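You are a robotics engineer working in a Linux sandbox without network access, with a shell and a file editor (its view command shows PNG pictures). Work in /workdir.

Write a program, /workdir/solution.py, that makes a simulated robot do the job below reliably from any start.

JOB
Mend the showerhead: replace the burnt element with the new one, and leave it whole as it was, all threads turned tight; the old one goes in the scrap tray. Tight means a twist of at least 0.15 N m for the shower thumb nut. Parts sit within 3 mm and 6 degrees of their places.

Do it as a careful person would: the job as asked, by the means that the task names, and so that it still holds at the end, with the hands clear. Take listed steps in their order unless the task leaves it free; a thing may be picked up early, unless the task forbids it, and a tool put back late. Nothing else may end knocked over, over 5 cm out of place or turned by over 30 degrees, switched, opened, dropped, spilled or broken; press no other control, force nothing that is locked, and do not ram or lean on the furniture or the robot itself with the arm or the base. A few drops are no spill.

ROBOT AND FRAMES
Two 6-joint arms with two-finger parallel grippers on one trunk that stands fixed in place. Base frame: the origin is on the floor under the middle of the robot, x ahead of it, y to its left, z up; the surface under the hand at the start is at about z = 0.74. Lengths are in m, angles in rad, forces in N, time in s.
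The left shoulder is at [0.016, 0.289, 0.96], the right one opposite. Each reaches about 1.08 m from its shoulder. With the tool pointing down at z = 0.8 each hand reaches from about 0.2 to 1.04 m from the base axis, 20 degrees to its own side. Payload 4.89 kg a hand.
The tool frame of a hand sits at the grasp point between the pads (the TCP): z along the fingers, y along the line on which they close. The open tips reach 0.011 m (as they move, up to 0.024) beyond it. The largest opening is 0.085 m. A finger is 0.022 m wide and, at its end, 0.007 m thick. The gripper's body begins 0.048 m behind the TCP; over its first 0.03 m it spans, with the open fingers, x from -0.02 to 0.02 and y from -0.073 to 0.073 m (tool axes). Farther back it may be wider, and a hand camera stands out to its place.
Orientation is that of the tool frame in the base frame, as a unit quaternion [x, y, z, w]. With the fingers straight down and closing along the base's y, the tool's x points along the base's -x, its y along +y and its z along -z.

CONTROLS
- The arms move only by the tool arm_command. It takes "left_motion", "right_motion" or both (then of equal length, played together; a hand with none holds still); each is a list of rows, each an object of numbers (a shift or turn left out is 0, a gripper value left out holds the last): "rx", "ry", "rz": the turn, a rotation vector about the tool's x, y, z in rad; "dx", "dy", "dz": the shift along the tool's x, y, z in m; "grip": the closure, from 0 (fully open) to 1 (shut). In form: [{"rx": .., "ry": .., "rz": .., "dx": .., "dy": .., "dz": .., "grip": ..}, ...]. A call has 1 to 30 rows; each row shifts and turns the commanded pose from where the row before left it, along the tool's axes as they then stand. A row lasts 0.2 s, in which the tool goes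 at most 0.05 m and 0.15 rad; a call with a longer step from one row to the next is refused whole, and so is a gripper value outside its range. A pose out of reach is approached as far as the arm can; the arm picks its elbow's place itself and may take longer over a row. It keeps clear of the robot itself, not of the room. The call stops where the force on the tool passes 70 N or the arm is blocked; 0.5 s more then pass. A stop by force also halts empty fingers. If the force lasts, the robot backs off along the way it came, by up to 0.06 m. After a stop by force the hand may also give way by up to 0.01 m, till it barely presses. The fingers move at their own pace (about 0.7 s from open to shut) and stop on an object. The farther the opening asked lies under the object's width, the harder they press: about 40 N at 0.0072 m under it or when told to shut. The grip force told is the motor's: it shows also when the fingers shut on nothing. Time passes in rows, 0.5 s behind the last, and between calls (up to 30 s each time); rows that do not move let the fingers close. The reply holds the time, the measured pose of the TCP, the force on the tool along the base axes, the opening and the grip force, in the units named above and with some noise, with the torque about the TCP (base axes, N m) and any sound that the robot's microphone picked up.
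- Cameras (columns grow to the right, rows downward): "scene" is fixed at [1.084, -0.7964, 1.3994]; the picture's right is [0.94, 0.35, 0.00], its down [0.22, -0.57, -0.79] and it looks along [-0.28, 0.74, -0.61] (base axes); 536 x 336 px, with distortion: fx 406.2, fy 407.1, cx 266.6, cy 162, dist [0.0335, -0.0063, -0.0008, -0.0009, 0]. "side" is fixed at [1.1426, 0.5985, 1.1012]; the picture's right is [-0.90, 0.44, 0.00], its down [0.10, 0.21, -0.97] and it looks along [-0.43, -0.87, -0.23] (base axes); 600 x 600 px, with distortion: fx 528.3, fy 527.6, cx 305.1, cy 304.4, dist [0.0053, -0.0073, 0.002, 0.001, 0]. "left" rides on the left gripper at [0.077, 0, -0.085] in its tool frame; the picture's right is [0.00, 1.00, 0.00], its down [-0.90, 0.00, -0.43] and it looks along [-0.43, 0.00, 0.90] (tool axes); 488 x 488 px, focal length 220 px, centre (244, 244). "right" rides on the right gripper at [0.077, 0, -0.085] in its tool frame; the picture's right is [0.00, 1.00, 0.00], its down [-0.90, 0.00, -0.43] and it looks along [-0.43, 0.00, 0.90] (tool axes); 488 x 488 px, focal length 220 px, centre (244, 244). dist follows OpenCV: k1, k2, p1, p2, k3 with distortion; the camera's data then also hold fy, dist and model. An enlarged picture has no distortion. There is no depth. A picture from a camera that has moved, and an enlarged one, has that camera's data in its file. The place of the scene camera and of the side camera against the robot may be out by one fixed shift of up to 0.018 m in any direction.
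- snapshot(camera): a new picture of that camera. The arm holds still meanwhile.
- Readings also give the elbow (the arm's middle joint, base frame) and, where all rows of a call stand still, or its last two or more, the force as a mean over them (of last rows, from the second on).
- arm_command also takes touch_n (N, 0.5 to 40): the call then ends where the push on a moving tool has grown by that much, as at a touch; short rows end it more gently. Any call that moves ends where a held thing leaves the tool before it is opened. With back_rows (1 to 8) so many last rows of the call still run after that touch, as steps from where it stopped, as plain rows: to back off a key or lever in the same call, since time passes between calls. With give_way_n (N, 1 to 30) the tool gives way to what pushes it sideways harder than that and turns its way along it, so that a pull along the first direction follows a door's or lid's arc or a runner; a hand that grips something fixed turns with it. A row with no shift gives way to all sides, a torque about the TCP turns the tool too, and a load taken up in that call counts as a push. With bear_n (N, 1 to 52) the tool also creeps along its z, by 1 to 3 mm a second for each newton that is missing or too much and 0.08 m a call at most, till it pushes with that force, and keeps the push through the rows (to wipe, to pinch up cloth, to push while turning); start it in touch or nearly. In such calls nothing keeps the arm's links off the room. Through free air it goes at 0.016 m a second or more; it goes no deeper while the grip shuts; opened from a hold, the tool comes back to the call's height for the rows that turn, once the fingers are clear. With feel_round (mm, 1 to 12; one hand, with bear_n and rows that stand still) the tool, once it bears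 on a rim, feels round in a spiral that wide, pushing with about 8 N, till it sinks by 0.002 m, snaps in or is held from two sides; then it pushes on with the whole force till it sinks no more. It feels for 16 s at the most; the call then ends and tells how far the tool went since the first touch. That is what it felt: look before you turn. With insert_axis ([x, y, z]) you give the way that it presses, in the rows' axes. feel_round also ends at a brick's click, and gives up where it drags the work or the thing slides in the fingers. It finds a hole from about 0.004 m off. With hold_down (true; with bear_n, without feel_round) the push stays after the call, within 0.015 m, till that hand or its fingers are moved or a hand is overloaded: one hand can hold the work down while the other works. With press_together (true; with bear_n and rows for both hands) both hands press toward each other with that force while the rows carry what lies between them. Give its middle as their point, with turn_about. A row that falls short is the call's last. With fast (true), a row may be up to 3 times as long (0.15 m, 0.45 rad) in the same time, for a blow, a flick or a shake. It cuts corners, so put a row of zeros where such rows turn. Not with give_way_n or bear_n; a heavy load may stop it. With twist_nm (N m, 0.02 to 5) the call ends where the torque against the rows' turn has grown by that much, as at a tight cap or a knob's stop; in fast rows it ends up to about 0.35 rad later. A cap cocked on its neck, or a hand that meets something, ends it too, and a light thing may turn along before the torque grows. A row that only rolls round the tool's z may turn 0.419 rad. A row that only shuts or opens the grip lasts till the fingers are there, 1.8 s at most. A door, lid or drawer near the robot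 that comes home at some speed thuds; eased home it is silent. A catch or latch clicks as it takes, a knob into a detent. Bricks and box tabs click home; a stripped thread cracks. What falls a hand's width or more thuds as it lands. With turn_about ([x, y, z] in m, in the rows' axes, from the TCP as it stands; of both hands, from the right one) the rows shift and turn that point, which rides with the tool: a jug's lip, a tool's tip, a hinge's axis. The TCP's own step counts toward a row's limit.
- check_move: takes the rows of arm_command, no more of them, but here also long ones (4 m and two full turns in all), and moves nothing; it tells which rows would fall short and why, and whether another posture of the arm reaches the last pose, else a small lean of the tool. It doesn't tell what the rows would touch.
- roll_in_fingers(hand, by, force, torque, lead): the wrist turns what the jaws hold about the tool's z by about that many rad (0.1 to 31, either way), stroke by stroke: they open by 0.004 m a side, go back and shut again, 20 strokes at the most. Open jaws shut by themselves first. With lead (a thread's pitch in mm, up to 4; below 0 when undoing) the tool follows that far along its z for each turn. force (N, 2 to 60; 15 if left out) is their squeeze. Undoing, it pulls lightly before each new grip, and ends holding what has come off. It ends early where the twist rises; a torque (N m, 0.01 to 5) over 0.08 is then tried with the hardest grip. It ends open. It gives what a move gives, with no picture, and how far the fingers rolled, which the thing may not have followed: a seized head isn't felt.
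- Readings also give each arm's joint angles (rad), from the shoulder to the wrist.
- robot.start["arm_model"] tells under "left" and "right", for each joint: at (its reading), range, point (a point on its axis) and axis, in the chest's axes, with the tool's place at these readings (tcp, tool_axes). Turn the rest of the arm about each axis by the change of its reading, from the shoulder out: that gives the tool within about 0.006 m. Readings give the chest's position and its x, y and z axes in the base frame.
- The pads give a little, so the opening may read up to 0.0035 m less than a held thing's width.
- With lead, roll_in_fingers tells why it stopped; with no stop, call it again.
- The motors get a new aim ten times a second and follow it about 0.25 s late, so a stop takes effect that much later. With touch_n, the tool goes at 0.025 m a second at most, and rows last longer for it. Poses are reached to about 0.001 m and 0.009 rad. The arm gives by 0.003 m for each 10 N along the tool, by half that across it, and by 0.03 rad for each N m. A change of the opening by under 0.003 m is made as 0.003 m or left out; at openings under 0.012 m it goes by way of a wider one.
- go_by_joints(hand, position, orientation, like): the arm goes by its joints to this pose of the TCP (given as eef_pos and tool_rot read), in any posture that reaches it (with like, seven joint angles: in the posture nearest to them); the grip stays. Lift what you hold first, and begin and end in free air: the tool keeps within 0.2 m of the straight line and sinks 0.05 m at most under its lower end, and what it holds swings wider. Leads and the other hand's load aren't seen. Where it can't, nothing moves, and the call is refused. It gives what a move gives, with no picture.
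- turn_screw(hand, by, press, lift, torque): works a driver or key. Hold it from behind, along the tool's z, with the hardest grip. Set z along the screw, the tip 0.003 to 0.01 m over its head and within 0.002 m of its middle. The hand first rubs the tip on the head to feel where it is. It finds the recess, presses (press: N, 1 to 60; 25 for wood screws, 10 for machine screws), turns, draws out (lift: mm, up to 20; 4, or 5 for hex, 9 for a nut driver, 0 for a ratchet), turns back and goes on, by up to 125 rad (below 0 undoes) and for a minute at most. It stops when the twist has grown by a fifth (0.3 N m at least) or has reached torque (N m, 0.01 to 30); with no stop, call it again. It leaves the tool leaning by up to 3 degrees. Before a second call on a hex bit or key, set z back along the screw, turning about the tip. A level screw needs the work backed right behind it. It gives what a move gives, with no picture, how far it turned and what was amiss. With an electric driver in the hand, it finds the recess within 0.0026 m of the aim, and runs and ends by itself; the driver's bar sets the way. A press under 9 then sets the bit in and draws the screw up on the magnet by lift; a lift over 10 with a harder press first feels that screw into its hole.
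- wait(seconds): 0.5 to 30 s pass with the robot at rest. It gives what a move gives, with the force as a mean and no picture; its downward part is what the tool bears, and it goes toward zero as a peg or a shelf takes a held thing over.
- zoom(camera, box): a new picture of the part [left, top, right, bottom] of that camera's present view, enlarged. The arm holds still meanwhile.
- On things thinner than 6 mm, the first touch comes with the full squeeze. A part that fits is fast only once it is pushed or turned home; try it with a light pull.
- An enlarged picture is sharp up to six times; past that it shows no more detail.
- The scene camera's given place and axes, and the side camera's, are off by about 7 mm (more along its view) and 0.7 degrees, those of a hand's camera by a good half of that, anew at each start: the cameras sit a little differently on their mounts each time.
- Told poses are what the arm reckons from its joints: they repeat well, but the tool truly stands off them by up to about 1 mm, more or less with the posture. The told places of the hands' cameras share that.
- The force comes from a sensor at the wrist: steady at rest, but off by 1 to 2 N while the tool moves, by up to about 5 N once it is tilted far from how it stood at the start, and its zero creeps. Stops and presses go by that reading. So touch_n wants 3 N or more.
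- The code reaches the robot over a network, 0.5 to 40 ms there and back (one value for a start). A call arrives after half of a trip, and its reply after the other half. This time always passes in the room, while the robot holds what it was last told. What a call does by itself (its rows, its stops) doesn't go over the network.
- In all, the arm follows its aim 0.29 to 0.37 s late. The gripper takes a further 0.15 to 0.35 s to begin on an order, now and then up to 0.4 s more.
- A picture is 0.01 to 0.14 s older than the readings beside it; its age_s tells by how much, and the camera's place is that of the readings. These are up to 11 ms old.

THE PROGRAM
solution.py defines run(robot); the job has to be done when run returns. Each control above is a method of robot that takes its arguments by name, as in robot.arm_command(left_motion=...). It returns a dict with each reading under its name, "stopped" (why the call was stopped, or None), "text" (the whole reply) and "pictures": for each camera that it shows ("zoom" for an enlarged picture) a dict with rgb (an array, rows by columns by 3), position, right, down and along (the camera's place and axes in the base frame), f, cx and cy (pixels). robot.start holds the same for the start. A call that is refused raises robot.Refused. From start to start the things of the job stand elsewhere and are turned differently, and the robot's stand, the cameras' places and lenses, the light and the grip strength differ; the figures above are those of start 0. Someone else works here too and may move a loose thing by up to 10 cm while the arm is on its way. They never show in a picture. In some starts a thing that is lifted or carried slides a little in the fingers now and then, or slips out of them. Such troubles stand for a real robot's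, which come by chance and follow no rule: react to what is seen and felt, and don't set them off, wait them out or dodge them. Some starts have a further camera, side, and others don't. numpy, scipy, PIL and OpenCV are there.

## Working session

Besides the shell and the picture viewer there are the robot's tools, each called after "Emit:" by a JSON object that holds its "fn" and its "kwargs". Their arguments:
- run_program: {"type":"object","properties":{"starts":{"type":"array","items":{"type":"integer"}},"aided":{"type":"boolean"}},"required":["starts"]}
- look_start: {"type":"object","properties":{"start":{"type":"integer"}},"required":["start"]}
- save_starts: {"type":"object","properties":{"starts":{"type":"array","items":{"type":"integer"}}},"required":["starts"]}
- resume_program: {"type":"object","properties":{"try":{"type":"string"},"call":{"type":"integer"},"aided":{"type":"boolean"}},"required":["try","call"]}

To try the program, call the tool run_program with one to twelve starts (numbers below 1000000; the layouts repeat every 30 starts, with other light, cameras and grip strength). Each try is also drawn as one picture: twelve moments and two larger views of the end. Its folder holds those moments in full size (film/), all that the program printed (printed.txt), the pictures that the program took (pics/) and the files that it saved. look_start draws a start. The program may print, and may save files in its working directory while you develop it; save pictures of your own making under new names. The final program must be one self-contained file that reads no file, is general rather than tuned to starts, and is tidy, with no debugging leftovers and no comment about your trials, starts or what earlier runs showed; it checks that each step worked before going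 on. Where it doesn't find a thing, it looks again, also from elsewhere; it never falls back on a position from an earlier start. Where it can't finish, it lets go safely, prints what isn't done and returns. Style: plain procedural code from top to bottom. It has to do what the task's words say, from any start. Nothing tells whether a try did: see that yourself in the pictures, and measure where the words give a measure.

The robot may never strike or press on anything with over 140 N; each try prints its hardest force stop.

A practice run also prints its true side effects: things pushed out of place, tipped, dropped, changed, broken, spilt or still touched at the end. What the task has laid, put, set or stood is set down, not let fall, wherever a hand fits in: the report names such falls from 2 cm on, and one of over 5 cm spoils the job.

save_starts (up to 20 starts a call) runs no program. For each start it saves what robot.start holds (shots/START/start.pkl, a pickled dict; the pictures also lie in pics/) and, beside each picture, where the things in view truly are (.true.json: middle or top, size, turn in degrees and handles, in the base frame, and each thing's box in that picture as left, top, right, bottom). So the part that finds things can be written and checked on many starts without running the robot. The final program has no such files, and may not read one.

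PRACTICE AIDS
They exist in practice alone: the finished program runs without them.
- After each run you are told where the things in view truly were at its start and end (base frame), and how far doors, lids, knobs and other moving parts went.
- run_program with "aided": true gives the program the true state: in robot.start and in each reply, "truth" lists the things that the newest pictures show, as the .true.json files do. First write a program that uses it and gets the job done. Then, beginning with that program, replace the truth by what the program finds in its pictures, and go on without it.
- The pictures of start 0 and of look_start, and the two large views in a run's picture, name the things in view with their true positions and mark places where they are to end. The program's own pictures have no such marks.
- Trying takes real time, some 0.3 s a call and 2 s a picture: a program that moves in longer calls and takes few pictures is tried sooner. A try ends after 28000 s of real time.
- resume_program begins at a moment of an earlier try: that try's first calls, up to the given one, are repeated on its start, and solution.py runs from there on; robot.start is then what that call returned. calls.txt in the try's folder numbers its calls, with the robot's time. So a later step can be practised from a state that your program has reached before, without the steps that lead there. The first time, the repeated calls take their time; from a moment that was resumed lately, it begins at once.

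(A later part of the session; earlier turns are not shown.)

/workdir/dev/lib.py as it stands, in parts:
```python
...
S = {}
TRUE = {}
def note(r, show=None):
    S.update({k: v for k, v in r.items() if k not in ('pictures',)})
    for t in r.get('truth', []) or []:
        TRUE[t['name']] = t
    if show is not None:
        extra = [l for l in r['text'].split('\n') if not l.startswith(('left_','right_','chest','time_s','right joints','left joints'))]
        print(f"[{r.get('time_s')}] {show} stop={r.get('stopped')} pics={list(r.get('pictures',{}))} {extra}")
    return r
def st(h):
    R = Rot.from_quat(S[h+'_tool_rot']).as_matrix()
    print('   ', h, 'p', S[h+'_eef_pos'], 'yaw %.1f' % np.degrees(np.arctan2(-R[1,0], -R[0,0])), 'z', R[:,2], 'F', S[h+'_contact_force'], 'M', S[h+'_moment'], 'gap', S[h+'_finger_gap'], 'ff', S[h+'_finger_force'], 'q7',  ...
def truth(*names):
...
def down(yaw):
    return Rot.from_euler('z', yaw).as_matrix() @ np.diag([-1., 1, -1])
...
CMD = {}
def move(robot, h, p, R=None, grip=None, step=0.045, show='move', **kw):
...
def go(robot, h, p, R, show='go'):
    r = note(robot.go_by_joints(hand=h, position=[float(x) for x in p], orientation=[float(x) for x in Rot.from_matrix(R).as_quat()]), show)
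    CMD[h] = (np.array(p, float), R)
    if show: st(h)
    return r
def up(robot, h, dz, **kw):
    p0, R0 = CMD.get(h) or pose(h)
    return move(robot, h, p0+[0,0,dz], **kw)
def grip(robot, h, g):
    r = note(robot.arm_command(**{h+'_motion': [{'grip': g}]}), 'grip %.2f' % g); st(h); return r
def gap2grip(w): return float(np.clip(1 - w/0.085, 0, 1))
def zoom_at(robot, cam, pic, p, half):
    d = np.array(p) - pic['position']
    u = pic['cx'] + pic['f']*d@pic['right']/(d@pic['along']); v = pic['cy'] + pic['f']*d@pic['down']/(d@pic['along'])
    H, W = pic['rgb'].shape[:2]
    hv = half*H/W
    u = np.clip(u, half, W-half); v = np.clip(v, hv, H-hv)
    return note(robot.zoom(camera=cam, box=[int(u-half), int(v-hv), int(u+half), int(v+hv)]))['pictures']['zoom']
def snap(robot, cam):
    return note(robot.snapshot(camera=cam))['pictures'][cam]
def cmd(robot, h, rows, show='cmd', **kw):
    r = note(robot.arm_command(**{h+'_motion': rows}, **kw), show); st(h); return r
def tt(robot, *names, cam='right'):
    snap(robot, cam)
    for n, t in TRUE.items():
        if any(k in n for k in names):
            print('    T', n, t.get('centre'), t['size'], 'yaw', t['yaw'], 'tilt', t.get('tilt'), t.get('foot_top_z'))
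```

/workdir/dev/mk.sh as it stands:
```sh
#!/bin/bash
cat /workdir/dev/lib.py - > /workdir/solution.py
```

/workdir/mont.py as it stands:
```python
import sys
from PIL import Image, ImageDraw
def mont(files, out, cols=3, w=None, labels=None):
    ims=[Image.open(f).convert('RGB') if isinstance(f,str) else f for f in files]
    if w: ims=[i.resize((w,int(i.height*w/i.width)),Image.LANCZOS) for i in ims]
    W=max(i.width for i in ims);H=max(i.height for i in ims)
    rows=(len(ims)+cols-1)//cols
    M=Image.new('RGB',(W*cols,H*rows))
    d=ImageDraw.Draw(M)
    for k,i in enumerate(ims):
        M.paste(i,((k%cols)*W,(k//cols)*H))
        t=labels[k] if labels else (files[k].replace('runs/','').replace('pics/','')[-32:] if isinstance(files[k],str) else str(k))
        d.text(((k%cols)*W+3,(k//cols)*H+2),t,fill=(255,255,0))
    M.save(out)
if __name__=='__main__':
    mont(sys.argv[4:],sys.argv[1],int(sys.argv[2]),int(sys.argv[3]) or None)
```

```bash
cd /workdir; d=$(ls -d runs/* | tail -1); cat $d/printed.txt | cut -c1-170 | grep -v 'leaflet\|repair\|scrap\|new el' | head -75; ls $d/pics | grep png | tr '\n' ' '
```

```text
[195.7] move stop=None pics=[] []
    right p [0.8675, -0.1347, 0.9424] yaw 158.3 z [-0.0287  0.0096 -0.9995] F [-0.3, -0.5, -0.9] M [0.06, -0.02, 0.0] gap 0.0288 ff 39.8 q7 -2.585
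[199.5] go stop=None pics=[] []
    right p [0.7504, -0.2002, 0.9503] yaw -0.0 z [ 0.     0.004 -1.   ] F [0.0, -0.1, -0.2] M [0.02, 0.03, 0.0] gap 0.0288 ff 40.1 q7 0.122
[200.9] move stop=None pics=[] []
    right p [0.7504, -0.2001, 0.7802] yaw -0.0 z [ 0.     0.004 -1.   ] F [-0.6, 0.0, -0.1] M [0.0, -0.07, 0.0] gap 0.0288 ff 39.9 q7 0.12
[202.7] move stop=stopped in row 6 (right hand): the force on the tool changed by as much as was asked; the commanded pose now lies on the row's line, as far along as the
    right p [0.7506, -0.2, 0.7724] yaw -0.0 z [ 0.     0.004 -1.   ] F [-0.3, 0.0, 0.8] M [0.02, -0.01, 0.02] gap 0.0288 ff 40.0 q7 0.12
[204.1] grip 0.47 stop=None pics=[] []
    right p [0.7507, -0.2, 0.7725] yaw -0.0 z [ 0.     0.004 -1.   ] F [-0.1, 0.0, -0.1] M [0.0, 0.01, 0.02] gap 0.0456 ff 0.0 q7 0.12
[205.1] move stop=None pics=[] []
    right p [0.7502, -0.2, 0.8316] yaw -0.0 z [ 0.     0.004 -1.   ] F [0.0, -0.5, -0.5] M [0.07, 0.01, 0.0] gap 0.0456 ff 0.1 q7 0.12
    T showerhead body [0.852, -0.099, 0.802] [0.19, 0.116, 0.109] yaw 112.0 tilt 0 [0.748, 0.856]
    T spray rose [0.866, -0.134, 0.814] [0.116, 0.116, 0.064] yaw 112.0 tilt 0 [0.782, 0.846]
    T red sealing washer [0.867, -0.133, 0.848] [0.023, 0.023, 0.005] yaw 112.0 tilt 0 [0.846, 0.851]
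    T shower thumb nut [0.75, -0.2, 0.756] [0.03, 0.03, 0.016] yaw -15.0 tilt 0 [0.748, 0.764]
[211.9] grip 0.60 stop=None pics=[] []
    right p [0.8661, -0.1325, 0.8999] yaw 0.0 z [ 0.004 -0.006 -1.   ] F [0.0, -0.3, 0.2] M [0.05, 0.02, 0.01] gap 0.0341 ff 0.2 q7 0.187
[213.1] move stop=None pics=[] []
    right p [0.8662, -0.1328, 0.8707] yaw 0.0 z [ 0.002 -0.006 -1.   ] F [-0.3, 0.0, 0.5] M [0.0, -0.03, 0.02] gap 0.0341 ff 0.1 q7 0.187
[214.7] grip 1.00 stop=None pics=[] []
    right p [0.8666, -0.1335, 0.8707] yaw 0.0 z [ 0.002 -0.006 -1.   ] F [-0.3, 0.3, 0.6] M [0.01, -0.01, 0.01] gap 0.0211 ff 40.1 q7 0.185
[216.2] move stop=None pics=[] []
    right p [0.8666, -0.1337, 0.8746] yaw 0.0 z [ 0.002 -0.006 -1.   ] F [-0.5, 0.2, -0.1] M [-0.03, -0.05, 0.01] gap 0.0211 ff 40.0 q7 0.185
[218.2] move stop=None pics=[] []
    right p [0.8663, -0.1329, 0.9052] yaw 0.0 z [ 0.004 -0.006 -1.   ] F [0.1, -0.2, -0.4] M [0.03, 0.03, 0.0] gap 0.0211 ff 39.7 q7 0.187
    T spray rose [0.866, -0.134, 0.814] [0.116, 0.116, 0.064] yaw 112.0 tilt 0 [0.782, 0.846]
    T red sealing washer [0.866, -0.133, 0.883] [0.023, 0.023, 0.005] yaw 112.0 tilt 0 [0.88, 0.885]
[220.7] go stop=None pics=[] []
    right p [0.7501, -0.27, 0.9503] yaw 0.1 z [ 0.002 -0.002 -1.   ] F [-0.2, -0.1, -0.2] M [0.03, 0.0, 0.01] gap 0.0211 ff 40.3 q7 0.023
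[222.9] move stop=None pics=[] []
    right p [0.7504, -0.2699, 0.7821] yaw 0.1 z [ 0.002 -0.002 -1.   ] F [0.2, 0.0, -0.1] M [0.0, 0.04, 0.02] gap 0.0211 ff 39.8 q7 0.023
[225.1] move stop=stopped in row 8 (right hand): the force on the tool changed by as much as was asked; the commanded pose now lies on the row's line, as far along as the
    right p [0.7506, -0.2701, 0.7728] yaw 0.1 z [ 0.002 -0.002 -1.   ] F [-0.2, 0.2, 0.7] M [-0.04, -0.03, 0.01] gap 0.0211 ff 40.1 q7 0.023
[226.2] grip 0.53 stop=None pics=[] []
    right p [0.7506, -0.2701, 0.7728] yaw 0.1 z [ 0.002 -0.002 -1.   ] F [-0.3, 0.2, 0.1] M [-0.03, -0.02, 0.02] gap 0.0403 ff 0.1 q7 0.023
[227.2] move stop=None pics=[] []
    right p [0.7499, -0.2701, 0.8323] yaw 0.1 z [ 0.002 -0.002 -1.   ] F [0.0, -0.2, -0.5] M [0.04, 0.01, 0.01] gap 0.0403 ff 0.1 q7 0.023
[230.7] move stop=None pics=[] []
    right p [0.8666, -0.135, 0.9304] yaw 0.1 z [ 0.002 -0.002 -1.   ] F [-0.4, 0.0, -0.6] M [0.0, -0.05, 0.0] gap 0.0453 ff 0.0 q7 0.182
[232.9] move stop=None pics=[] []
    right p [0.8662, -0.1342, 0.8601] yaw 0.1 z [ 0.002 -0.002 -1.   ] F [0.0, -0.1, -0.2] M [0.02, 0.02, 0.01] gap 0.0453 ff 0.1 q7 0.183
[234.3] grip 1.00 stop=None pics=[] []
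    right p [0.8662, -0.1342, 0.86] yaw 0.1 z [ 0.002 -0.002 -1.   ] F [-0.1, 0.0, 0.2] M [0.02, 0.0, 0.01] gap 0.026 ff 40.2 q7 0.183
[235.9] move stop=None pics=[] []
    right p [0.8663, -0.1339, 0.8635] yaw 0.1 z [ 0.002 -0.002 -1.   ] F [-0.2, 0.0, -0.8] M [0.01, -0.01, 0.0] gap 0.026 ff 40.1 q7 0.183
[240.1] move stop=None pics=[] []
    right p [0.8663, -0.134, 0.9538] yaw 0.1 z [ 0.002 -0.002 -1.   ] F [0.0, -0.5, -1.3] M [0.07, 0.01, 0.0] gap 0.026 ff 39.7 q7 0.183
    T showerhead body [0.852, -0.099, 0.802] [0.19, 0.116, 0.109] yaw 112.0 tilt 0 [0.748, 0.856]
    T spray rose [0.867, -0.134, 0.908] [0.116, 0.116, 0.064] yaw 112.0 tilt 0 [0.876, 0.94]
[242.0] go stop=None pics=[] []
    right p [0.8996, -0.299, 0.9497] yaw 0.1 z [ 0.002 -0.002 -1.   ] F [0.3, 0.2, -0.9] M [-0.02, 0.05, 0.0] gap 0.026 ff 40.1 q7 -0.016
[244.0] move stop=None pics=[] []
    right p [0.8999, -0.2999, 0.8337] yaw 0.1 z [ 0.002 -0.002 -1.   ] F [0.1, -0.2, -0.6] M [0.03, 0.03, 0.01] gap 0.026 ff 40.0 q7 -0.017
[246.1] move stop=stopped in row 8 (right hand): the force on the tool changed by as much as was asked; the commanded pose now lies on the row's line, as far along as the
    right p [0.9006, -0.3001, 0.8259] yaw 0.1 z [ 0.002 -0.002 -1.   ] F [-0.4, 0.2, 0.5] M [-0.01, -0.02, 0.02] gap 0.026 ff 39.8 q7 -0.017
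[247.4] grip 0.41 stop=None pics=[] []
    right p [0.9006, -0.3001, 0.826] yaw 0.1 z [ 0.002 -0.002 -1.   ] F [-0.1, 0.2, 0.0] M [-0.03, 0.01, 0.02] gap 0.0499 ff 0.1 q7 -0.017
[248.4] move stop=None pics=[] []
    right p [0.9002, -0.3002, 0.8854] yaw 0.1 z [ 0.002 -0.002 -1.   ] F [-0.1, -0.1, -0.8] M [0.02, 0.0, 0.01] gap 0.0499 ff 0.0 q7 -0.017
    T showerhead body [0.852, -0.099, 0.802] [0.19, 0.116, 0.109] yaw 112.0 tilt 0 [0.748, 0.856]
    T spray rose [0.901, -0.3, 0.78] [0.116, 0.116, 0.064] yaw 112.0 tilt 0 [0.748, 0.812]
    T red sealing washer [0.75, -0.27, 0.75] [0.023, 0.023, 0.005] yaw 112.0 tilt 0 [0.748, 0.753]
    T shower thumb nut [0.75, -0.2, 0.756] [0.03, 0.03, 0.016] yaw -15.0 tilt 0 [0.748, 0.764]
    T heating chamber [0.866, -0.134, 0.798] [0.057, 0.057, 0.04] yaw 112.0 tilt 0 [0.778, 0.818]
    T water spreader [0.866, -0.134, 0.822] [0.048, 0.048, 0.008] yaw 112.0 tilt 0 [0.818, 0.826]
043_right.png 044_zoom.png 045_side.png 052_right.png 053_zoom.png 054_right.png 067_side.png 077_right.png 078_zoom.png 079_side.png 080_side.png 081_zoom.png 
```

```bash
cd /workdir; python3 mont.py m.png 3 0 runs/006_start0/pics/{043_right,044_zoom,053_zoom,077_right,078_zoom,081_zoom}.png
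python3 - <<'EOF'
s=open('dev/lib.py').read()
s=s.replace("""print(f"[{r.get('time_s')}] {show} stop={r.get('stopped')} pics={list(r.get('pictures',{}))} {extra}")""","""print(f"[{r.get('time_s')}] {show} {str(r.get('stopped') or '')[:22]} {[e[:150] for e in extra if not e.startswith('stopped in row')] or ''}", end=' ')""")
s=s.replace("""print('   ', h, 'p', S[h+'_eef_pos'], 'yaw %.1f' % np.degrees(np.arctan2(-R[1,0], -R[0,0])), 'z', R[:,2], 'F', S[h+'_contact_force'], 'M', S[h+'_moment'], 'gap', S[h+'_finger_gap'], 'ff', S[h+'_finger_force'], 'q7', S[h+'_joint angles'][-1])""","""print(h[0], *S[h+'_eef_pos'], 'yaw %.1f' % np.degrees(np.arctan2(-R[1,0], -R[0,0])), 'F', *S[h+'_contact_force'], 'Mz', S[h+'_moment'][2], 'gap', S[h+'_finger_gap'], 'ff', S[h+'_finger_force'])""")
open('dev/lib.py','w').write(s)
EOF
cat >> dev/lib.py <<'EOF'
def park(robot, h, xy, z, open_to, yaw=0):
    move(robot, h, [xy[0], xy[1], CMD[h][0][2]], down(yaw), show=None)
    move(robot, h, [xy[0], xy[1], z+0.006], show=None)
    move(robot, h, [xy[0], xy[1], z-0.006], step=0.003, touch_n=4)
    grip(robot, h, gap2grip(open_to))
    move(robot, h, [xy[0], xy[1], 0.92], show=None)
EOF
dev/mk.sh <<'EOF'
def run(robot):
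    note(robot.start)
    h = 'right'
    c = np.array([0.8665,-0.134,0])
    go(robot, h, c+[0,0,0.90], down(0))
    move(robot, h, c+[0,0,0.8415], grip=gap2grip(0.062), step=0.02)
    grip(robot, h, 1.0)
    up(robot, h, 0.06, step=0.01)
    tt(robot, 'spreader', 'chamber')
    park(robot, h, (0.72,-0.11), 0.8415-0.070, 0.062)
    move(robot, h, c+[0,0,0.92], grip=gap2grip(0.075), show=None)
    move(robot, h, c+[0,0,0.825], step=0.03)
    grip(robot, h, 1.0)
    up(robot, h, 0.09, step=0.01)
    tt(robot, 'element', 'chamber', 'body')
    park(robot, h, (0.72,-0.35), 0.825-0.030, 0.075)
    move(robot, h, c+[0,0,0.92], grip=0, show=None)
    move(robot, h, c+[0,0,0.87], show=None)
    pic = snap(robot, 'right'); zoom_at(robot, 'right', pic, c+[0,0,0.79], 70)
    zoom_at(robot, 'side', snap(robot, 'side'), c+[0,0,0.80], 50)
    tt(robot, 'element', 'chamber', 'body')
EOF
```

```text
(no output)
```

View /workdir/m.png

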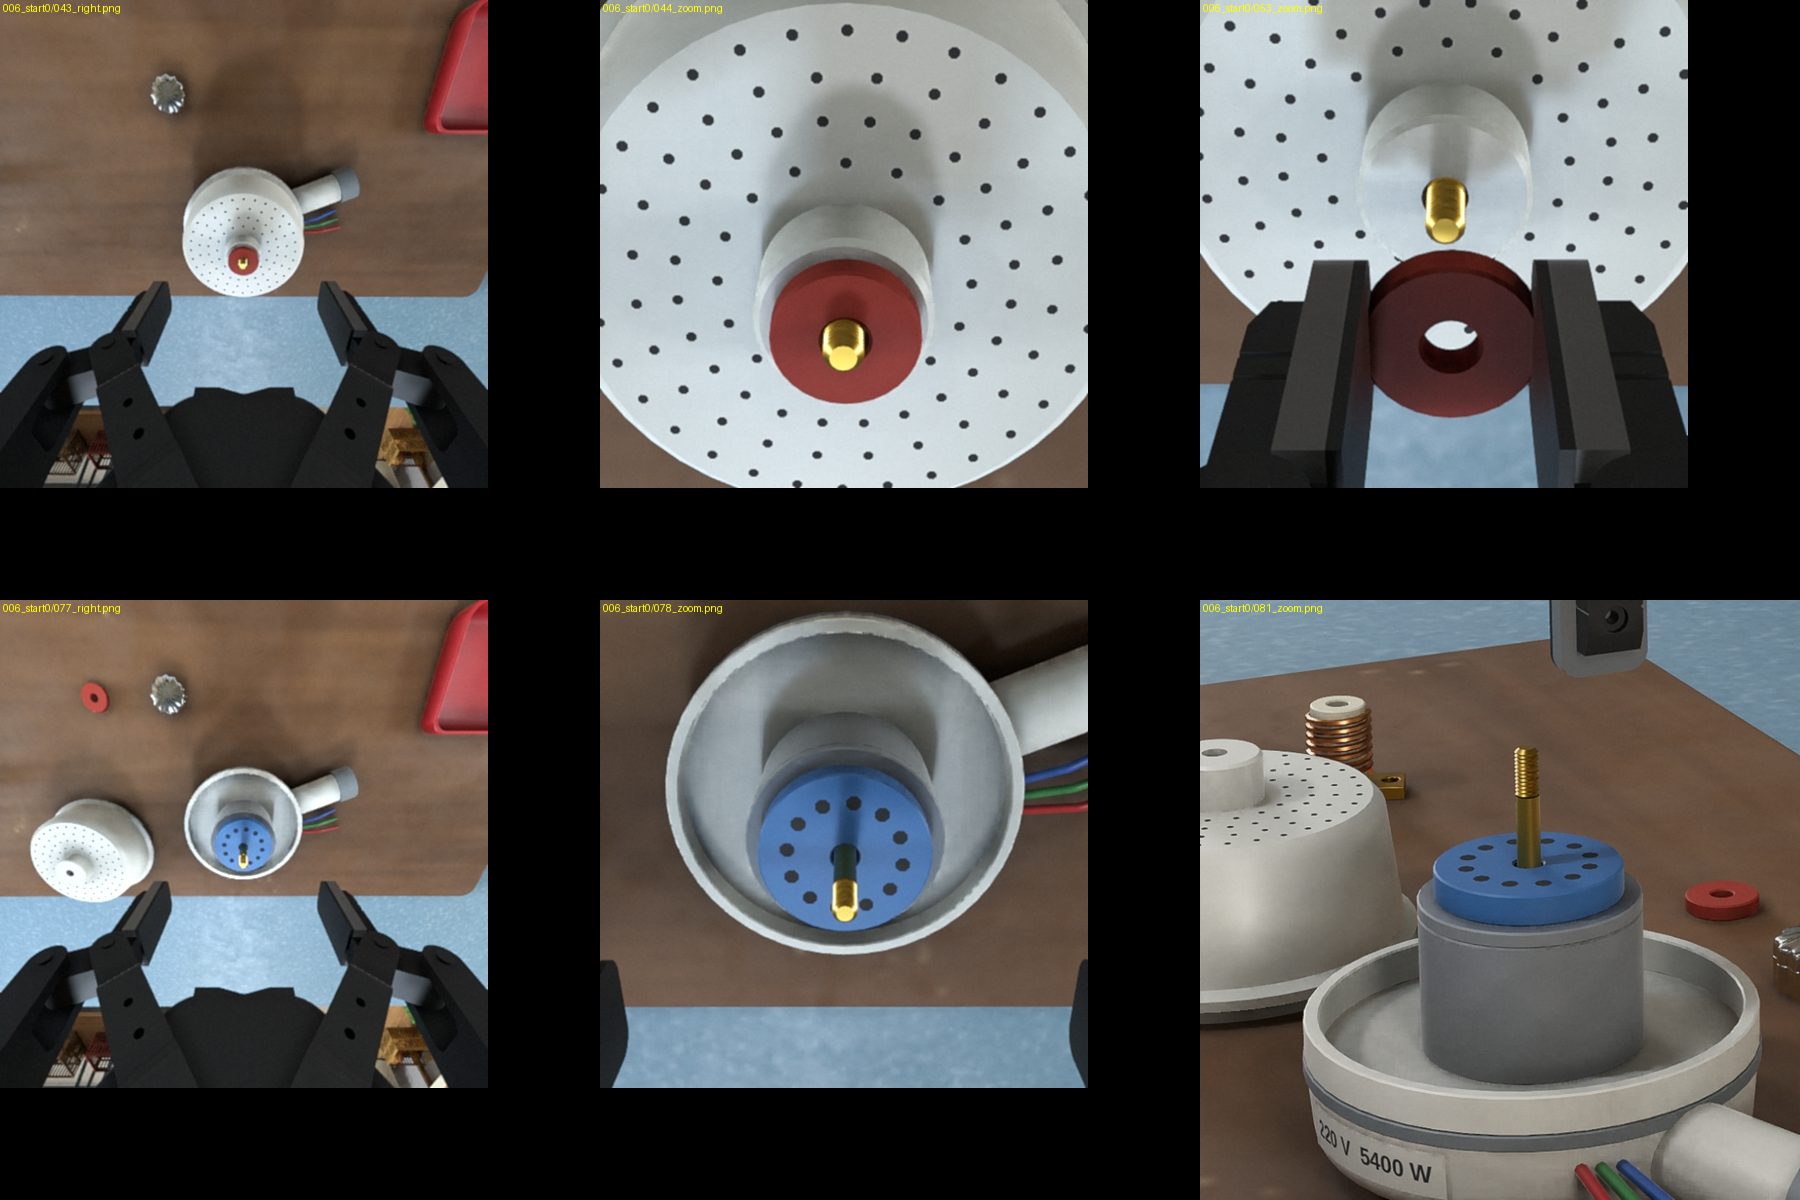

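```bash
cd /workdir; tail -3 runs/006_start0/calls.txt; head -3 runs/006_start0/calls.txt
```

```text
66 252.1 s snapshot
67 252.1 s snapshot
68 252.1 s zoom
1 3.2 s arm_command
2 5.6 s arm_command
3 6.8 s arm_command
```

Emit:
{"fn": "resume_program", "kwargs": {"try": "runs/006_start0", "call": 68, "aided": true}}

```text
start 0: the program ran to its end; ended at 278 s after 27 calls; force stops 0; side effects: none; picture: runs/007_start0/film.png
truly, at the start (base frame, m): showerhead body middle [0.86, -0.098, 0.802], turned 105.0 degrees; new element middle [0.822, -0.428, 0.764], turned 159.0 degrees; spray rose middle [0.869, -0.133, 0.814], turned 105.0 degrees; red sealing washer middle [0.869, -0.133, 0.848], turned 105.0 degrees; shower thumb nut middle [0.869, -0.133, 0.859], turned 105.0 degrees; shower scrap top [0.735, 0.09, 0.752], turned 90.0 degrees; showerhead leaflet middle [0.548, -0.112, 0.873], turned 90.0 degrees; scrap tray middle [0.735, 0.09, 0.759], turned 90.0 degrees; repair board middle [0.82, -0.2, 0.744], turned 90.0 degrees
truly, at the end (base frame, m): showerhead body middle [0.852, -0.099, 0.802], turned 112.0 degrees; new element middle [0.822, -0.428, 0.764], turned 159.0 degrees; heating chamber middle [0.721, -0.35, 0.768], turned 112.0 degrees; water spreader middle [0.72, -0.11, 0.752], turned 112.0 degrees; spray rose middle [0.9, -0.299, 0.78], turned 112.0 degrees; red sealing washer middle [0.751, -0.27, 0.75], turned 113.0 degrees; shower thumb nut middle [0.751, -0.2, 0.756], turned -18.0 degrees; burnt element middle [0.866, -0.134, 0.794], turned 112.0 degrees; shower scrap top [0.735, 0.09, 0.752], turned 90.0 degrees; repair board middle [0.82, -0.2, 0.744], turned 90.0 degrees; scrap tray middle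 [0.735, 0.09, 0.759], turned 90.0 degrees; showerhead leaflet middle [0.548, -0.112, 0.873], turned 90.0 degrees
[247.9] go   r 0.8662 -0.1337 0.8996 yaw -0.0 F 0.0 -0.2 0.1 Mz 0.02 gap 0.0853 ff 0.1
[249.1] move   r 0.8669 -0.1344 0.8413 yaw -0.0 F 0.1 -0.3 0.4 Mz 0.02 gap 0.062 ff 0.1
[250.8] grip 1.00   r 0.8669 -0.1344 0.8412 yaw -0.0 F 0.2 -0.3 0.1 Mz 0.02 gap 0.0443 ff 39.6
[252.6] move   r 0.8667 -0.1344 0.9017 yaw -0.0 F 0.0 0.1 -0.7 Mz -0.01 gap 0.0443 ff 39.7
    T heating chamber [0.866, -0.134, 0.798] [0.057, 0.057, 0.04] yaw 112.0 tilt 0 [0.778, 0.818]
    T water spreader [0.867, -0.134, 0.883] [0.048, 0.048, 0.008] yaw 112.0 tilt 0 [0.878, 0.887]
[256.7] move stopped in row 5 (righ  r 0.7202 -0.1099 0.7713 yaw -0.0 F -0.1 -0.3 0.6 Mz 0.02 gap 0.0443 ff 39.5
[257.9] grip 0.27   r 0.7202 -0.1099 0.7713 yaw -0.0 F -0.1 -0.3 -0.1 Mz 0.02 gap 0.0623 ff 0.0
[263.1] move   r 0.8657 -0.1343 0.8257 yaw -0.0 F 0.0 0.0 -0.4 Mz 0.01 gap 0.0756 ff 0.0
[265.9] grip 1.00   r 0.8666 -0.134 0.8258 yaw -0.0 F -1.3 -0.4 1.8 Mz 0.03 gap 0.0564 ff 39.5
[268.3] move   r 0.8665 -0.1344 0.9148 yaw -0.0 F 0.1 -0.1 -0.8 Mz -0.01 gap 0.0564 ff 39.6
    T showerhead body [0.852, -0.099, 0.802] [0.19, 0.116, 0.109] yaw 112.0 tilt 0 [0.748, 0.856]
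    T new element [0.822, -0.428, 0.764] [0.044, 0.023, 0.033] yaw 159.0 tilt 0 [0.748, 0.781]
    T heating chamber [0.867, -0.134, 0.887] [0.057, 0.057, 0.04] yaw 112.0 tilt 0 [0.867, 0.907]
    T burnt element [0.866, -0.134, 0.794] [0.044, 0.023, 0.033] yaw 112.0 tilt 0 [0.778, 0.811]
[272.8] move stopped in row 4 (righ  r 0.7202 -0.3503 0.7961 yaw -0.0 F -0.2 0.2 0.9 Mz 0.01 gap 0.0564 ff 39.0
[274.0] grip 0.12   r 0.7201 -0.3503 0.7961 yaw -0.0 F -0.2 -0.1 0.0 Mz 0.01 gap 0.0753 ff 0.1
    T showerhead body [0.852, -0.099, 0.802] [0.19, 0.116, 0.109] yaw 112.0 tilt 0 [0.748, 0.856]
    T new element [0.822, -0.428, 0.764] [0.044, 0.023, 0.033] yaw 159.0 tilt 0 [0.748, 0.781]
    T heating chamber [0.721, -0.35, 0.768] [0.057, 0.057, 0.04] yaw 112.0 tilt 0 [0.748, 0.788]
    T burnt element [0.866, -0.134, 0.794] [0.044, 0.023, 0.033] yaw 112.0 tilt 0 [0.778, 0.811]
```

```bash
cd /workdir; d=$(ls -d runs/* | tail -1); tail -1 $d/calls.txt;  python3 mont.py m.png 3 0 $(ls $d/pics/*.png | tail -7 | head -6)
```

```text
95 278.3 s snapshot
```

View /workdir/m.png

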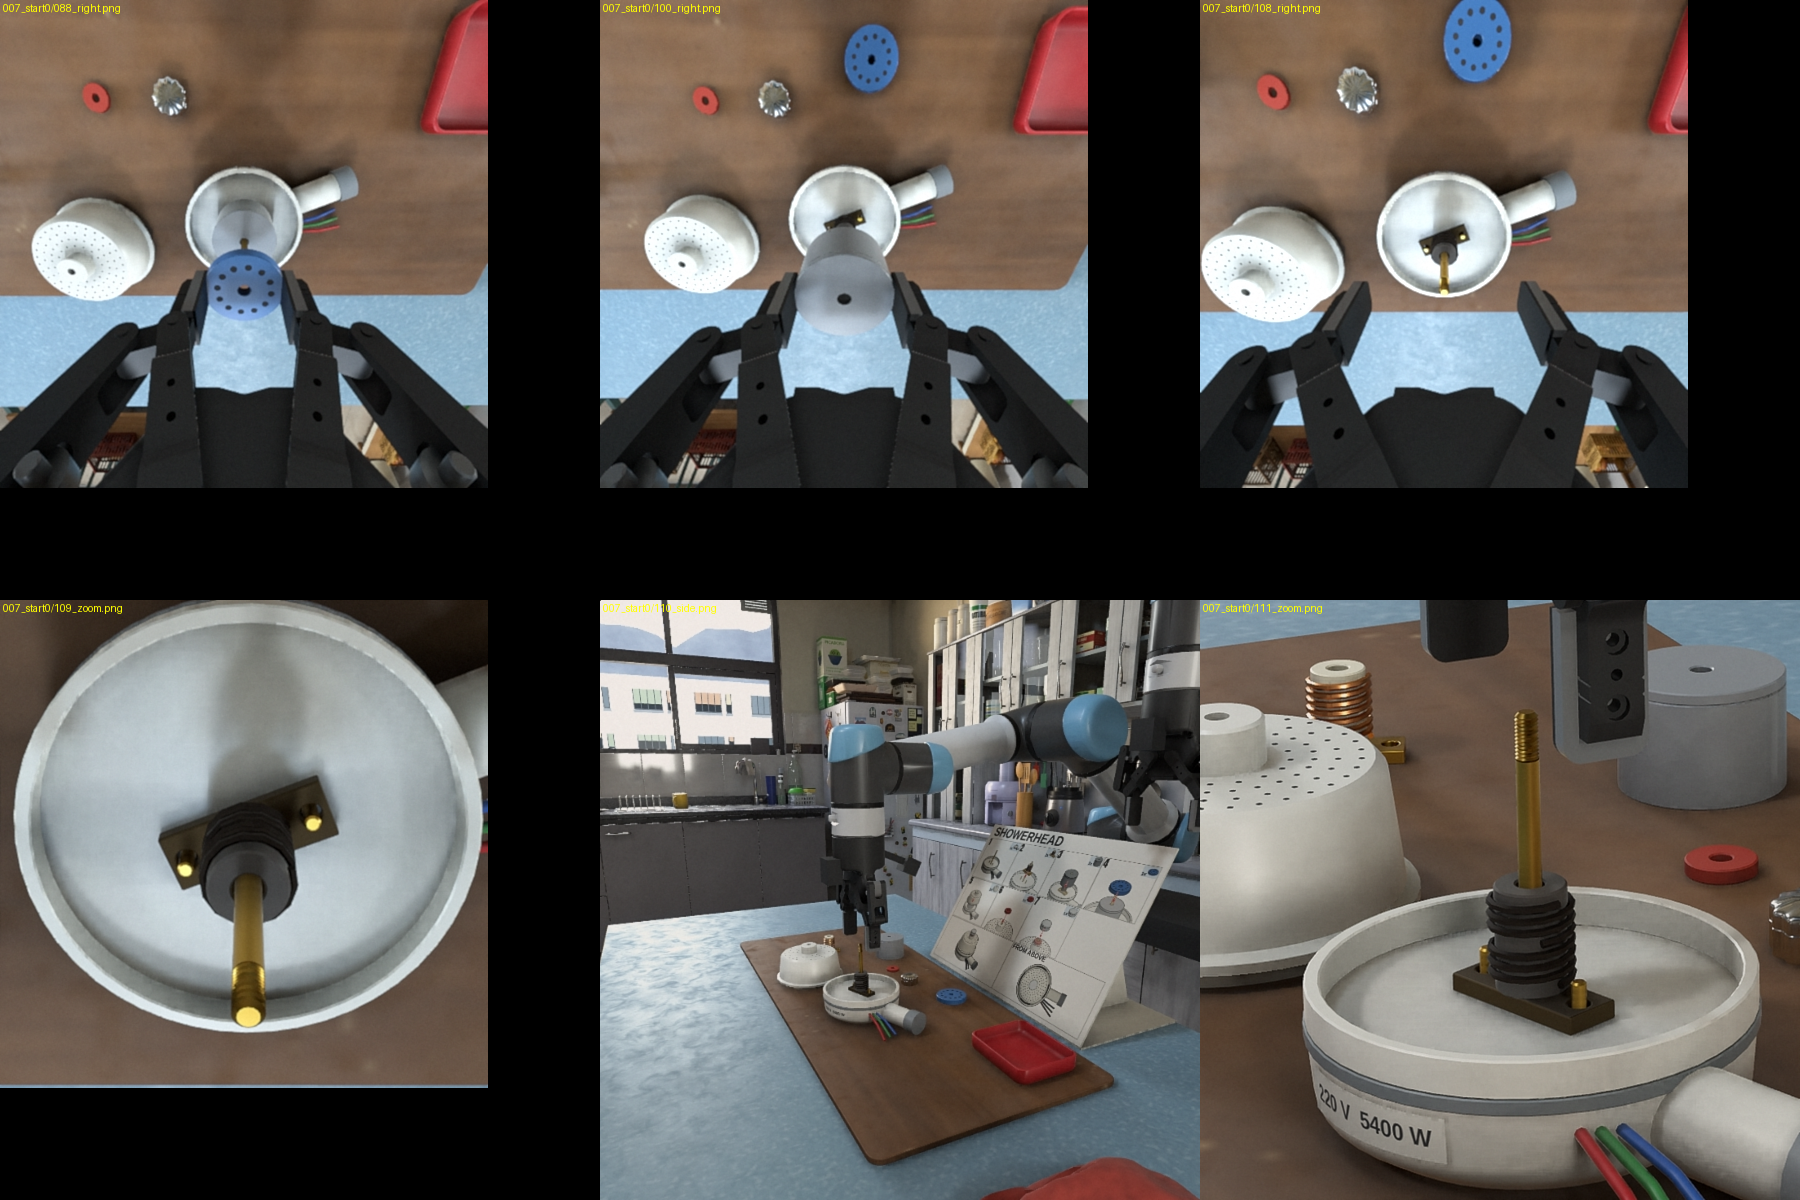

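```bash
cd /workdir; dev/mk.sh <<'EOF'
def put(robot, h, c, ztop, zend, open_to, yaw=0):
    move(robot, h, [c[0], c[1], CMD[h][0][2]], down(yaw), show=None)
    move(robot, h, [c[0], c[1], ztop+0.004], show=None)
    move(robot, h, [c[0], c[1], zend-0.006], step=0.005, touch_n=5)
    grip(robot, h, gap2grip(open_to))
    move(robot, h, [c[0], c[1], 0.92], show=None)
def take(robot, h, name, z, open_to, zup, yaw=0):
    p = TRUE[name]['centre']
    move(robot, h, [p[0], p[1], 0.92], down(yaw), grip=gap2grip(open_to), show=None)
    move(robot, h, [p[0], p[1], z], show=None)
    grip(robot, h, 1.0)
    move(robot, h, [p[0], p[1], zup], show=None)
def run(robot):
    note(robot.start)
    h = 'right'
    c = np.array([0.8665,-0.134,0])
    go(robot, h, c+[0,0,0.87], down(0))
    move(robot, h, c+[0,0,0.818], grip=gap2grip(0.04), step=0.02)
    grip(robot, h, 1.0)
    up(robot, h, 0.003, step=0.001)
    up(robot, h, 0.004, step=0.001)
    up(robot, h, 0.095, step=0.01)
    tt(robot, 'burnt', 'body')
    zoom_at(robot, 'right', snap(robot, 'right'), c+[0,0,0.86], 70)
    park(robot, h, (0.76,0.0), 0.818-0.030, 0.04)
    move(robot, h, c+[0,0,0.92], grip=0, show=None)
    move(robot, h, c+[0,0,0.88], show=None)
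    zoom_at(robot, 'right', snap(robot, 'right'), c+[0,0,0.79], 70)
    move(robot, h, c+[0,0,0.92], show=None)
    take(robot, h, 'new element', 0.788, 0.04, 0.92, yaw=np.radians(23))
    zoom_at(robot, 'right', snap(robot, 'right'), CMD[h][0]-[0,0,0.02], 50)
    put(robot, h, c, 0.896, 0.818, 0.04, yaw=np.radians(-24))
    tt(robot, 'new', 'body')
    take(robot, h, 'heating chamber', 0.796, 0.075, 0.92)
    put(robot, h, c, 0.904, 0.826, 0.075)
    take(robot, h, 'water spreader', 0.7715, 0.062, 0.92)
    put(robot, h, c, 0.88, 0.8415, 0.062)
    take(robot, h, 'spray rose', 0.826, 0.05, 0.95)
    put(robot, h, c, 0.934, 0.860, 0.05)
    take(robot, h, 'red sealing washer', 0.7735, 0.04, 0.92)
    put(robot, h, c, 0.882, 0.8715, 0.034)
    tt(robot, 'new', 'body', 'chamber', 'spreader', 'rose', 'washer', 'nut')
    take(robot, h, 'shower thumb nut', 0.7735, 0.045, 0.92)
    move(robot, h, c+[0,0,0.92], down(np.radians(150)), show=None)
    move(robot, h, c+[0,0,0.886], show=None)
    move(robot, h, c+[0,0,0.872], step=0.002, touch_n=4)
    tt(robot, 'body', 'nut')
EOF
```

```text
(no output)
```

Emit:
{"fn": "resume_program", "kwargs": {"try": "runs/007_start0", "call": 95, "aided": true}}

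```text
start 0: the program ran to its end; ended at 387 s after 76 calls; force stops 0; side effects: shower nut is still touched; picture: runs/008_start0/film.png
truly, at the start (base frame, m): showerhead body middle [0.86, -0.098, 0.802], turned 105.0 degrees; new element middle [0.822, -0.428, 0.764], turned 159.0 degrees; spray rose middle [0.869, -0.133, 0.814], turned 105.0 degrees; red sealing washer middle [0.869, -0.133, 0.848], turned 105.0 degrees; shower thumb nut middle [0.869, -0.133, 0.859], turned 105.0 degrees; shower scrap top [0.735, 0.09, 0.752], turned 90.0 degrees; showerhead leaflet middle [0.548, -0.112, 0.873], turned 90.0 degrees; scrap tray middle [0.735, 0.09, 0.759], turned 90.0 degrees; repair board middle [0.82, -0.2, 0.744], turned 90.0 degrees
truly, at the end (base frame, m): showerhead body middle [0.852, -0.099, 0.802], turned 112.0 degrees; new element middle [0.865, -0.134, 0.794], turned 111.0 degrees; heating chamber middle [0.864, -0.133, 0.798], turned 112.0 degrees; water spreader middle [0.865, -0.133, 0.822], turned 112.0 degrees; spray rose middle [0.865, -0.134, 0.814], turned 112.0 degrees; red sealing washer middle [0.866, -0.133, 0.848], turned 111.0 degrees; shower thumb nut middle [0.865, -0.133, 0.864], turned 132.0 degrees; burnt element middle [0.76, 0.0, 0.764], turned 112.0 degrees; shower scrap top [0.735, 0.09, 0.752], turned 90.0 degrees; repair board middle [0.82, -0.2, 0.744], turned 90.0 degrees; scrap tray middle [0.735, 0.09, 0.759], turned 90.0 degrees; showerhead leaflet middle [0.548, -0.112, 0.873], turned 90.0 degrees
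 -0.1 -0.1 Mz 0.01 gap 0.04 ff 0.0
    T showerhead body [0.852, -0.099, 0.802] [0.19, 0.116, 0.109] yaw 112.0 tilt 0 [0.748, 0.856]
    T new element [0.866, -0.134, 0.794] [0.044, 0.023, 0.033] yaw 112.0 tilt 0 [0.778, 0.811]
[320.7] grip 1.00   r 0.7204 -0.3498 0.7971 yaw -0.1 F 0.1 -0.3 2.2 Mz 0.0 gap 0.0564 ff 38.9
[330.5] move stopped in row 18 (rig  r 0.8665 -0.1341 0.8272 yaw -0.1 F 0.0 -0.4 0.4 Mz 0.02 gap 0.0564 ff 39.3
[331.7] grip 0.12   r 0.8665 -0.1341 0.8272 yaw -0.1 F -0.3 -0.3 0.2 Mz 0.02 gap 0.0753 ff 0.0
[337.8] grip 1.00   r 0.7199 -0.1107 0.7724 yaw 0.3 F 0.1 -0.1 -0.1 Mz 0.0 gap 0.0443 ff 39.9
[344.1] move stopped in row 10 (rig  r 0.8671 -0.134 0.8425 yaw 0.3 F 0.3 0.0 0.9 Mz 0.0 gap 0.0443 ff 39.7
[345.3] grip 0.27   r 0.867 -0.134 0.8424 yaw 0.3 F 0.2 -0.1 -0.1 Mz 0.0 gap 0.0623 ff 0.0
[350.3] grip 1.00   r 0.8991 -0.2993 0.826 yaw -0.1 F 0.2 -0.2 0.0 Mz 0.01 gap 0.026 ff 39.6
[357.9] move stopped in row 17 (rig  r 0.8661 -0.1344 0.86 yaw -0.1 F -0.5 0.0 0.6 Mz 0.02 gap 0.026 ff 39.3
[359.1] grip 0.41   r 0.8661 -0.1344 0.86 yaw -0.1 F -0.2 0.0 0.0 Mz 0.01 gap 0.0499 ff 0.0
[365.9] grip 1.00   r 0.7504 -0.2697 0.7737 yaw -0.0 F 0.0 -0.1 -0.2 Mz -0.01 gap 0.017 ff 39.5
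[371.3] move stopped in row 5 (righ  r 0.8663 -0.1339 0.8715 yaw -0.0 F -0.8 0.2 1.0 Mz 0.01 gap 0.0211 ff 39.5
[372.5] grip 0.60   r 0.8663 -0.1339 0.8714 yaw -0.0 F -0.3 0.3 -0.1 Mz 0.01 gap 0.0341 ff 0.1
    T showerhead body [0.852, -0.099, 0.802] [0.19, 0.116, 0.109] yaw 112.0 tilt 0 [0.748, 0.856]
    T new element [0.866, -0.134, 0.794] [0.044, 0.023, 0.033] yaw 112.0 tilt 0 [0.778, 0.811]
    T heating chamber [0.866, -0.134, 0.798] [0.057, 0.057, 0.04] yaw 111.0 tilt 0 [0.778, 0.818]
    T water spreader [0.867, -0.134, 0.822] [0.048, 0.048, 0.008] yaw 113.0 tilt 0 [0.818, 0.826]
    T spray rose [0.867, -0.134, 0.814] [0.116, 0.116, 0.064] yaw 112.0 tilt 0 [0.782, 0.846]
    T red sealing washer [0.867, -0.134, 0.848] [0.023, 0.023, 0.005] yaw 113.0 tilt 0 [0.846, 0.851]
    T shower thumb nut [0.751, -0.2, 0.756] [0.03, 0.03, 0.016] yaw -18.0 tilt 0 [0.748, 0.764]
[379.4] grip 1.00   r 0.7516 -0.2001 0.7738 yaw 0.0 F -0.3 0.1 0.6 Mz 0.0 gap 0.0291 ff 39.8
[387.3] move stopped in row 4 (righ  r 0.8666 -0.134 0.8817 yaw 149.7 F 0.2 0.0 0.2 Mz 0.01 gap 0.0291 ff 40.0
    T showerhead body [0.852, -0.099, 0.802] [0.19, 0.116, 0.109] yaw 112.0 tilt 0 [0.748, 0.856]
    T shower thumb nut [0.865, -0.133, 0.864] [0.03, 0.03, 0.016] yaw 132.0 tilt 0 [0.856, 0.872]
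```

```bash
cd /workdir; d=$(ls -d runs/* | tail -1); tail -1 $d/calls.txt; head -12 $d/printed.txt; ls $d/pics/*.png;  python3 mont.py m.png 3 0 $(ls $d/pics/*zoom.png | tail -3)
```

```text
171 387.3 s snapshot
[277.2] go   r 0.8661 -0.1342 0.8701 yaw -0.0 F 0.1 0.1 -0.1 Mz 0.01 gap 0.0853 ff 0.1
[279.0] move   r 0.8666 -0.1341 0.8177 yaw 0.0 F -0.1 0.0 0.0 Mz 0.02 gap 0.0403 ff 0.0
[280.4] grip 1.00   r 0.8666 -0.1341 0.8178 yaw 0.0 F -0.1 -0.3 0.3 Mz 0.02 gap 0.0217 ff 39.9
[281.8] move   r 0.8665 -0.1342 0.8208 yaw 0.0 F -0.2 0.2 -0.7 Mz 0.02 gap 0.0217 ff 40.0
[283.4] move   r 0.8668 -0.1339 0.825 yaw 0.0 F 0.0 -0.2 -1.0 Mz 0.0 gap 0.0217 ff 39.9
[285.9] move   r 0.8666 -0.1338 0.9207 yaw 0.0 F 0.0 -0.1 -0.7 Mz -0.01 gap 0.0217 ff 39.6
    T showerhead body [0.852, -0.099, 0.802] [0.19, 0.116, 0.109] yaw 112.0 tilt 0 [0.748, 0.856]
    T burnt element [0.866, -0.133, 0.897] [0.044, 0.023, 0.033] yaw 112.0 tilt 0 [0.881, 0.914]
[290.2] move stopped in row 5 (righ  r 0.7601 0.0002 0.7878 yaw -0.0 F -0.1 0.0 0.1 Mz 0.02 gap 0.0217 ff 39.5
[291.4] grip 0.53   r 0.7601 0.0003 0.7878 yaw -0.0 F -0.6 0.2 -0.1 Mz 0.02 gap 0.0403 ff 0.1
[301.7] grip 1.00   r 0.8221 -0.4286 0.7883 yaw 23.0 F -0.3 0.0 0.1 Mz 0.01 gap 0.0232 ff 40.0
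[310.9] move stopped in row 18 (rig  r 0.8663 -0.1342 0.8183 yaw -24.0 F -0.2 0.1 0.0 Mz 0.02 gap 0.0232 ff 40.1
runs/008_start0/pics/114_right.png
runs/008_start0/pics/121_right.png
runs/008_start0/pics/122_right.png
runs/008_start0/pics/123_zoom.png
runs/008_start0/pics/132_right.png
runs/008_start0/pics/133_zoom.png
runs/008_start0/pics/139_right.png
runs/008_start0/pics/140_zoom.png
runs/008_start0/pics/147_right.png
runs/008_start0/pics/187_right.png
runs/008_start0/pics/196_right.png
```

View /workdir/m.png

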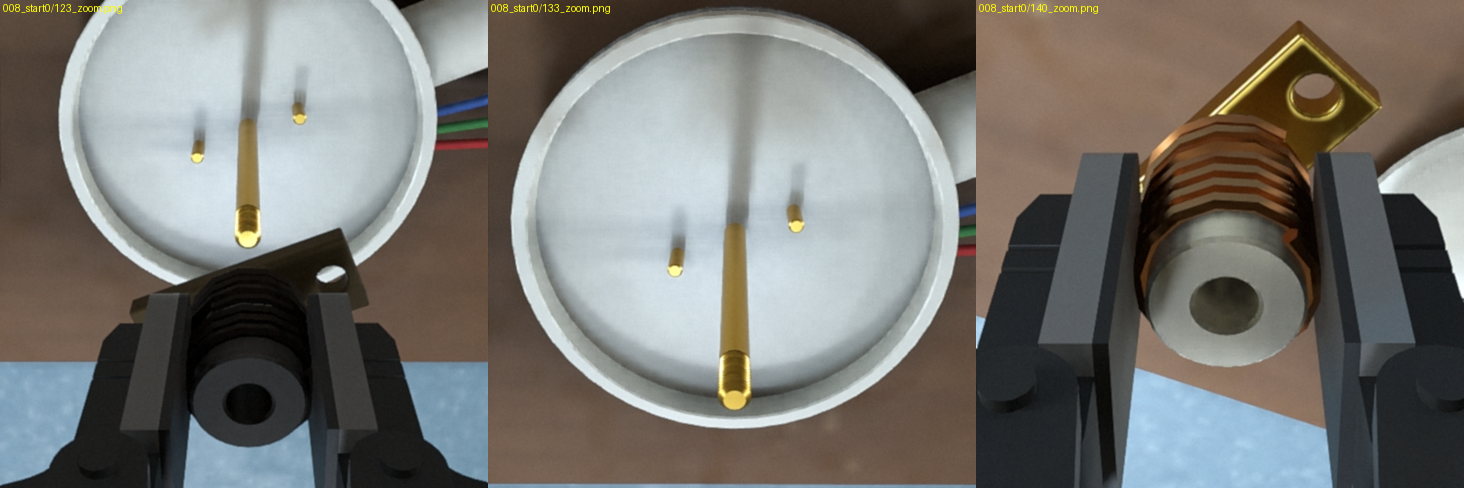

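```bash
cd /workdir; dev/mk.sh <<'EOF'
def run(robot):
    note(robot.start)
    h = 'right'
    st(h)
    cmd(robot, h, [{'dz':0.001}]*2)
    sunk = 0.002
    for k in range(8):
        rows = [{'rz':0.4,'dz':0.4/6.283*0.001}]*13
        r = cmd(robot, h, rows, twist_nm=0.08)
        print('   M', S['right_moment'])
        if k in (0,3) or r['stopped']: tt(robot, 'body', 'nut')
        if r['stopped']: break
        rows = [{'dz':-0.002},{'grip':gap2grip(0.038)}]+[{'rz':-0.4}]*13+[{'grip':1.0},{'dz':0.002}]
        cmd(robot, h, rows)
    cmd(robot, h, [{'dz':0.002}]*3)
    for k in range(10):
        r = cmd(robot, h, [{'rz':0.04}])
        if abs(S['right_moment'][2]) > 0.33: break
    tt(robot, 'body', 'nut')
    cmd(robot, h, [{'dz':-0.002}]*3)
    grip(robot, h, 0.4)
    cmd(robot, h, [{'dz':-0.02}]*3)
    tt(robot, 'body', 'nut')
EOF
```

```text
(no output)
```

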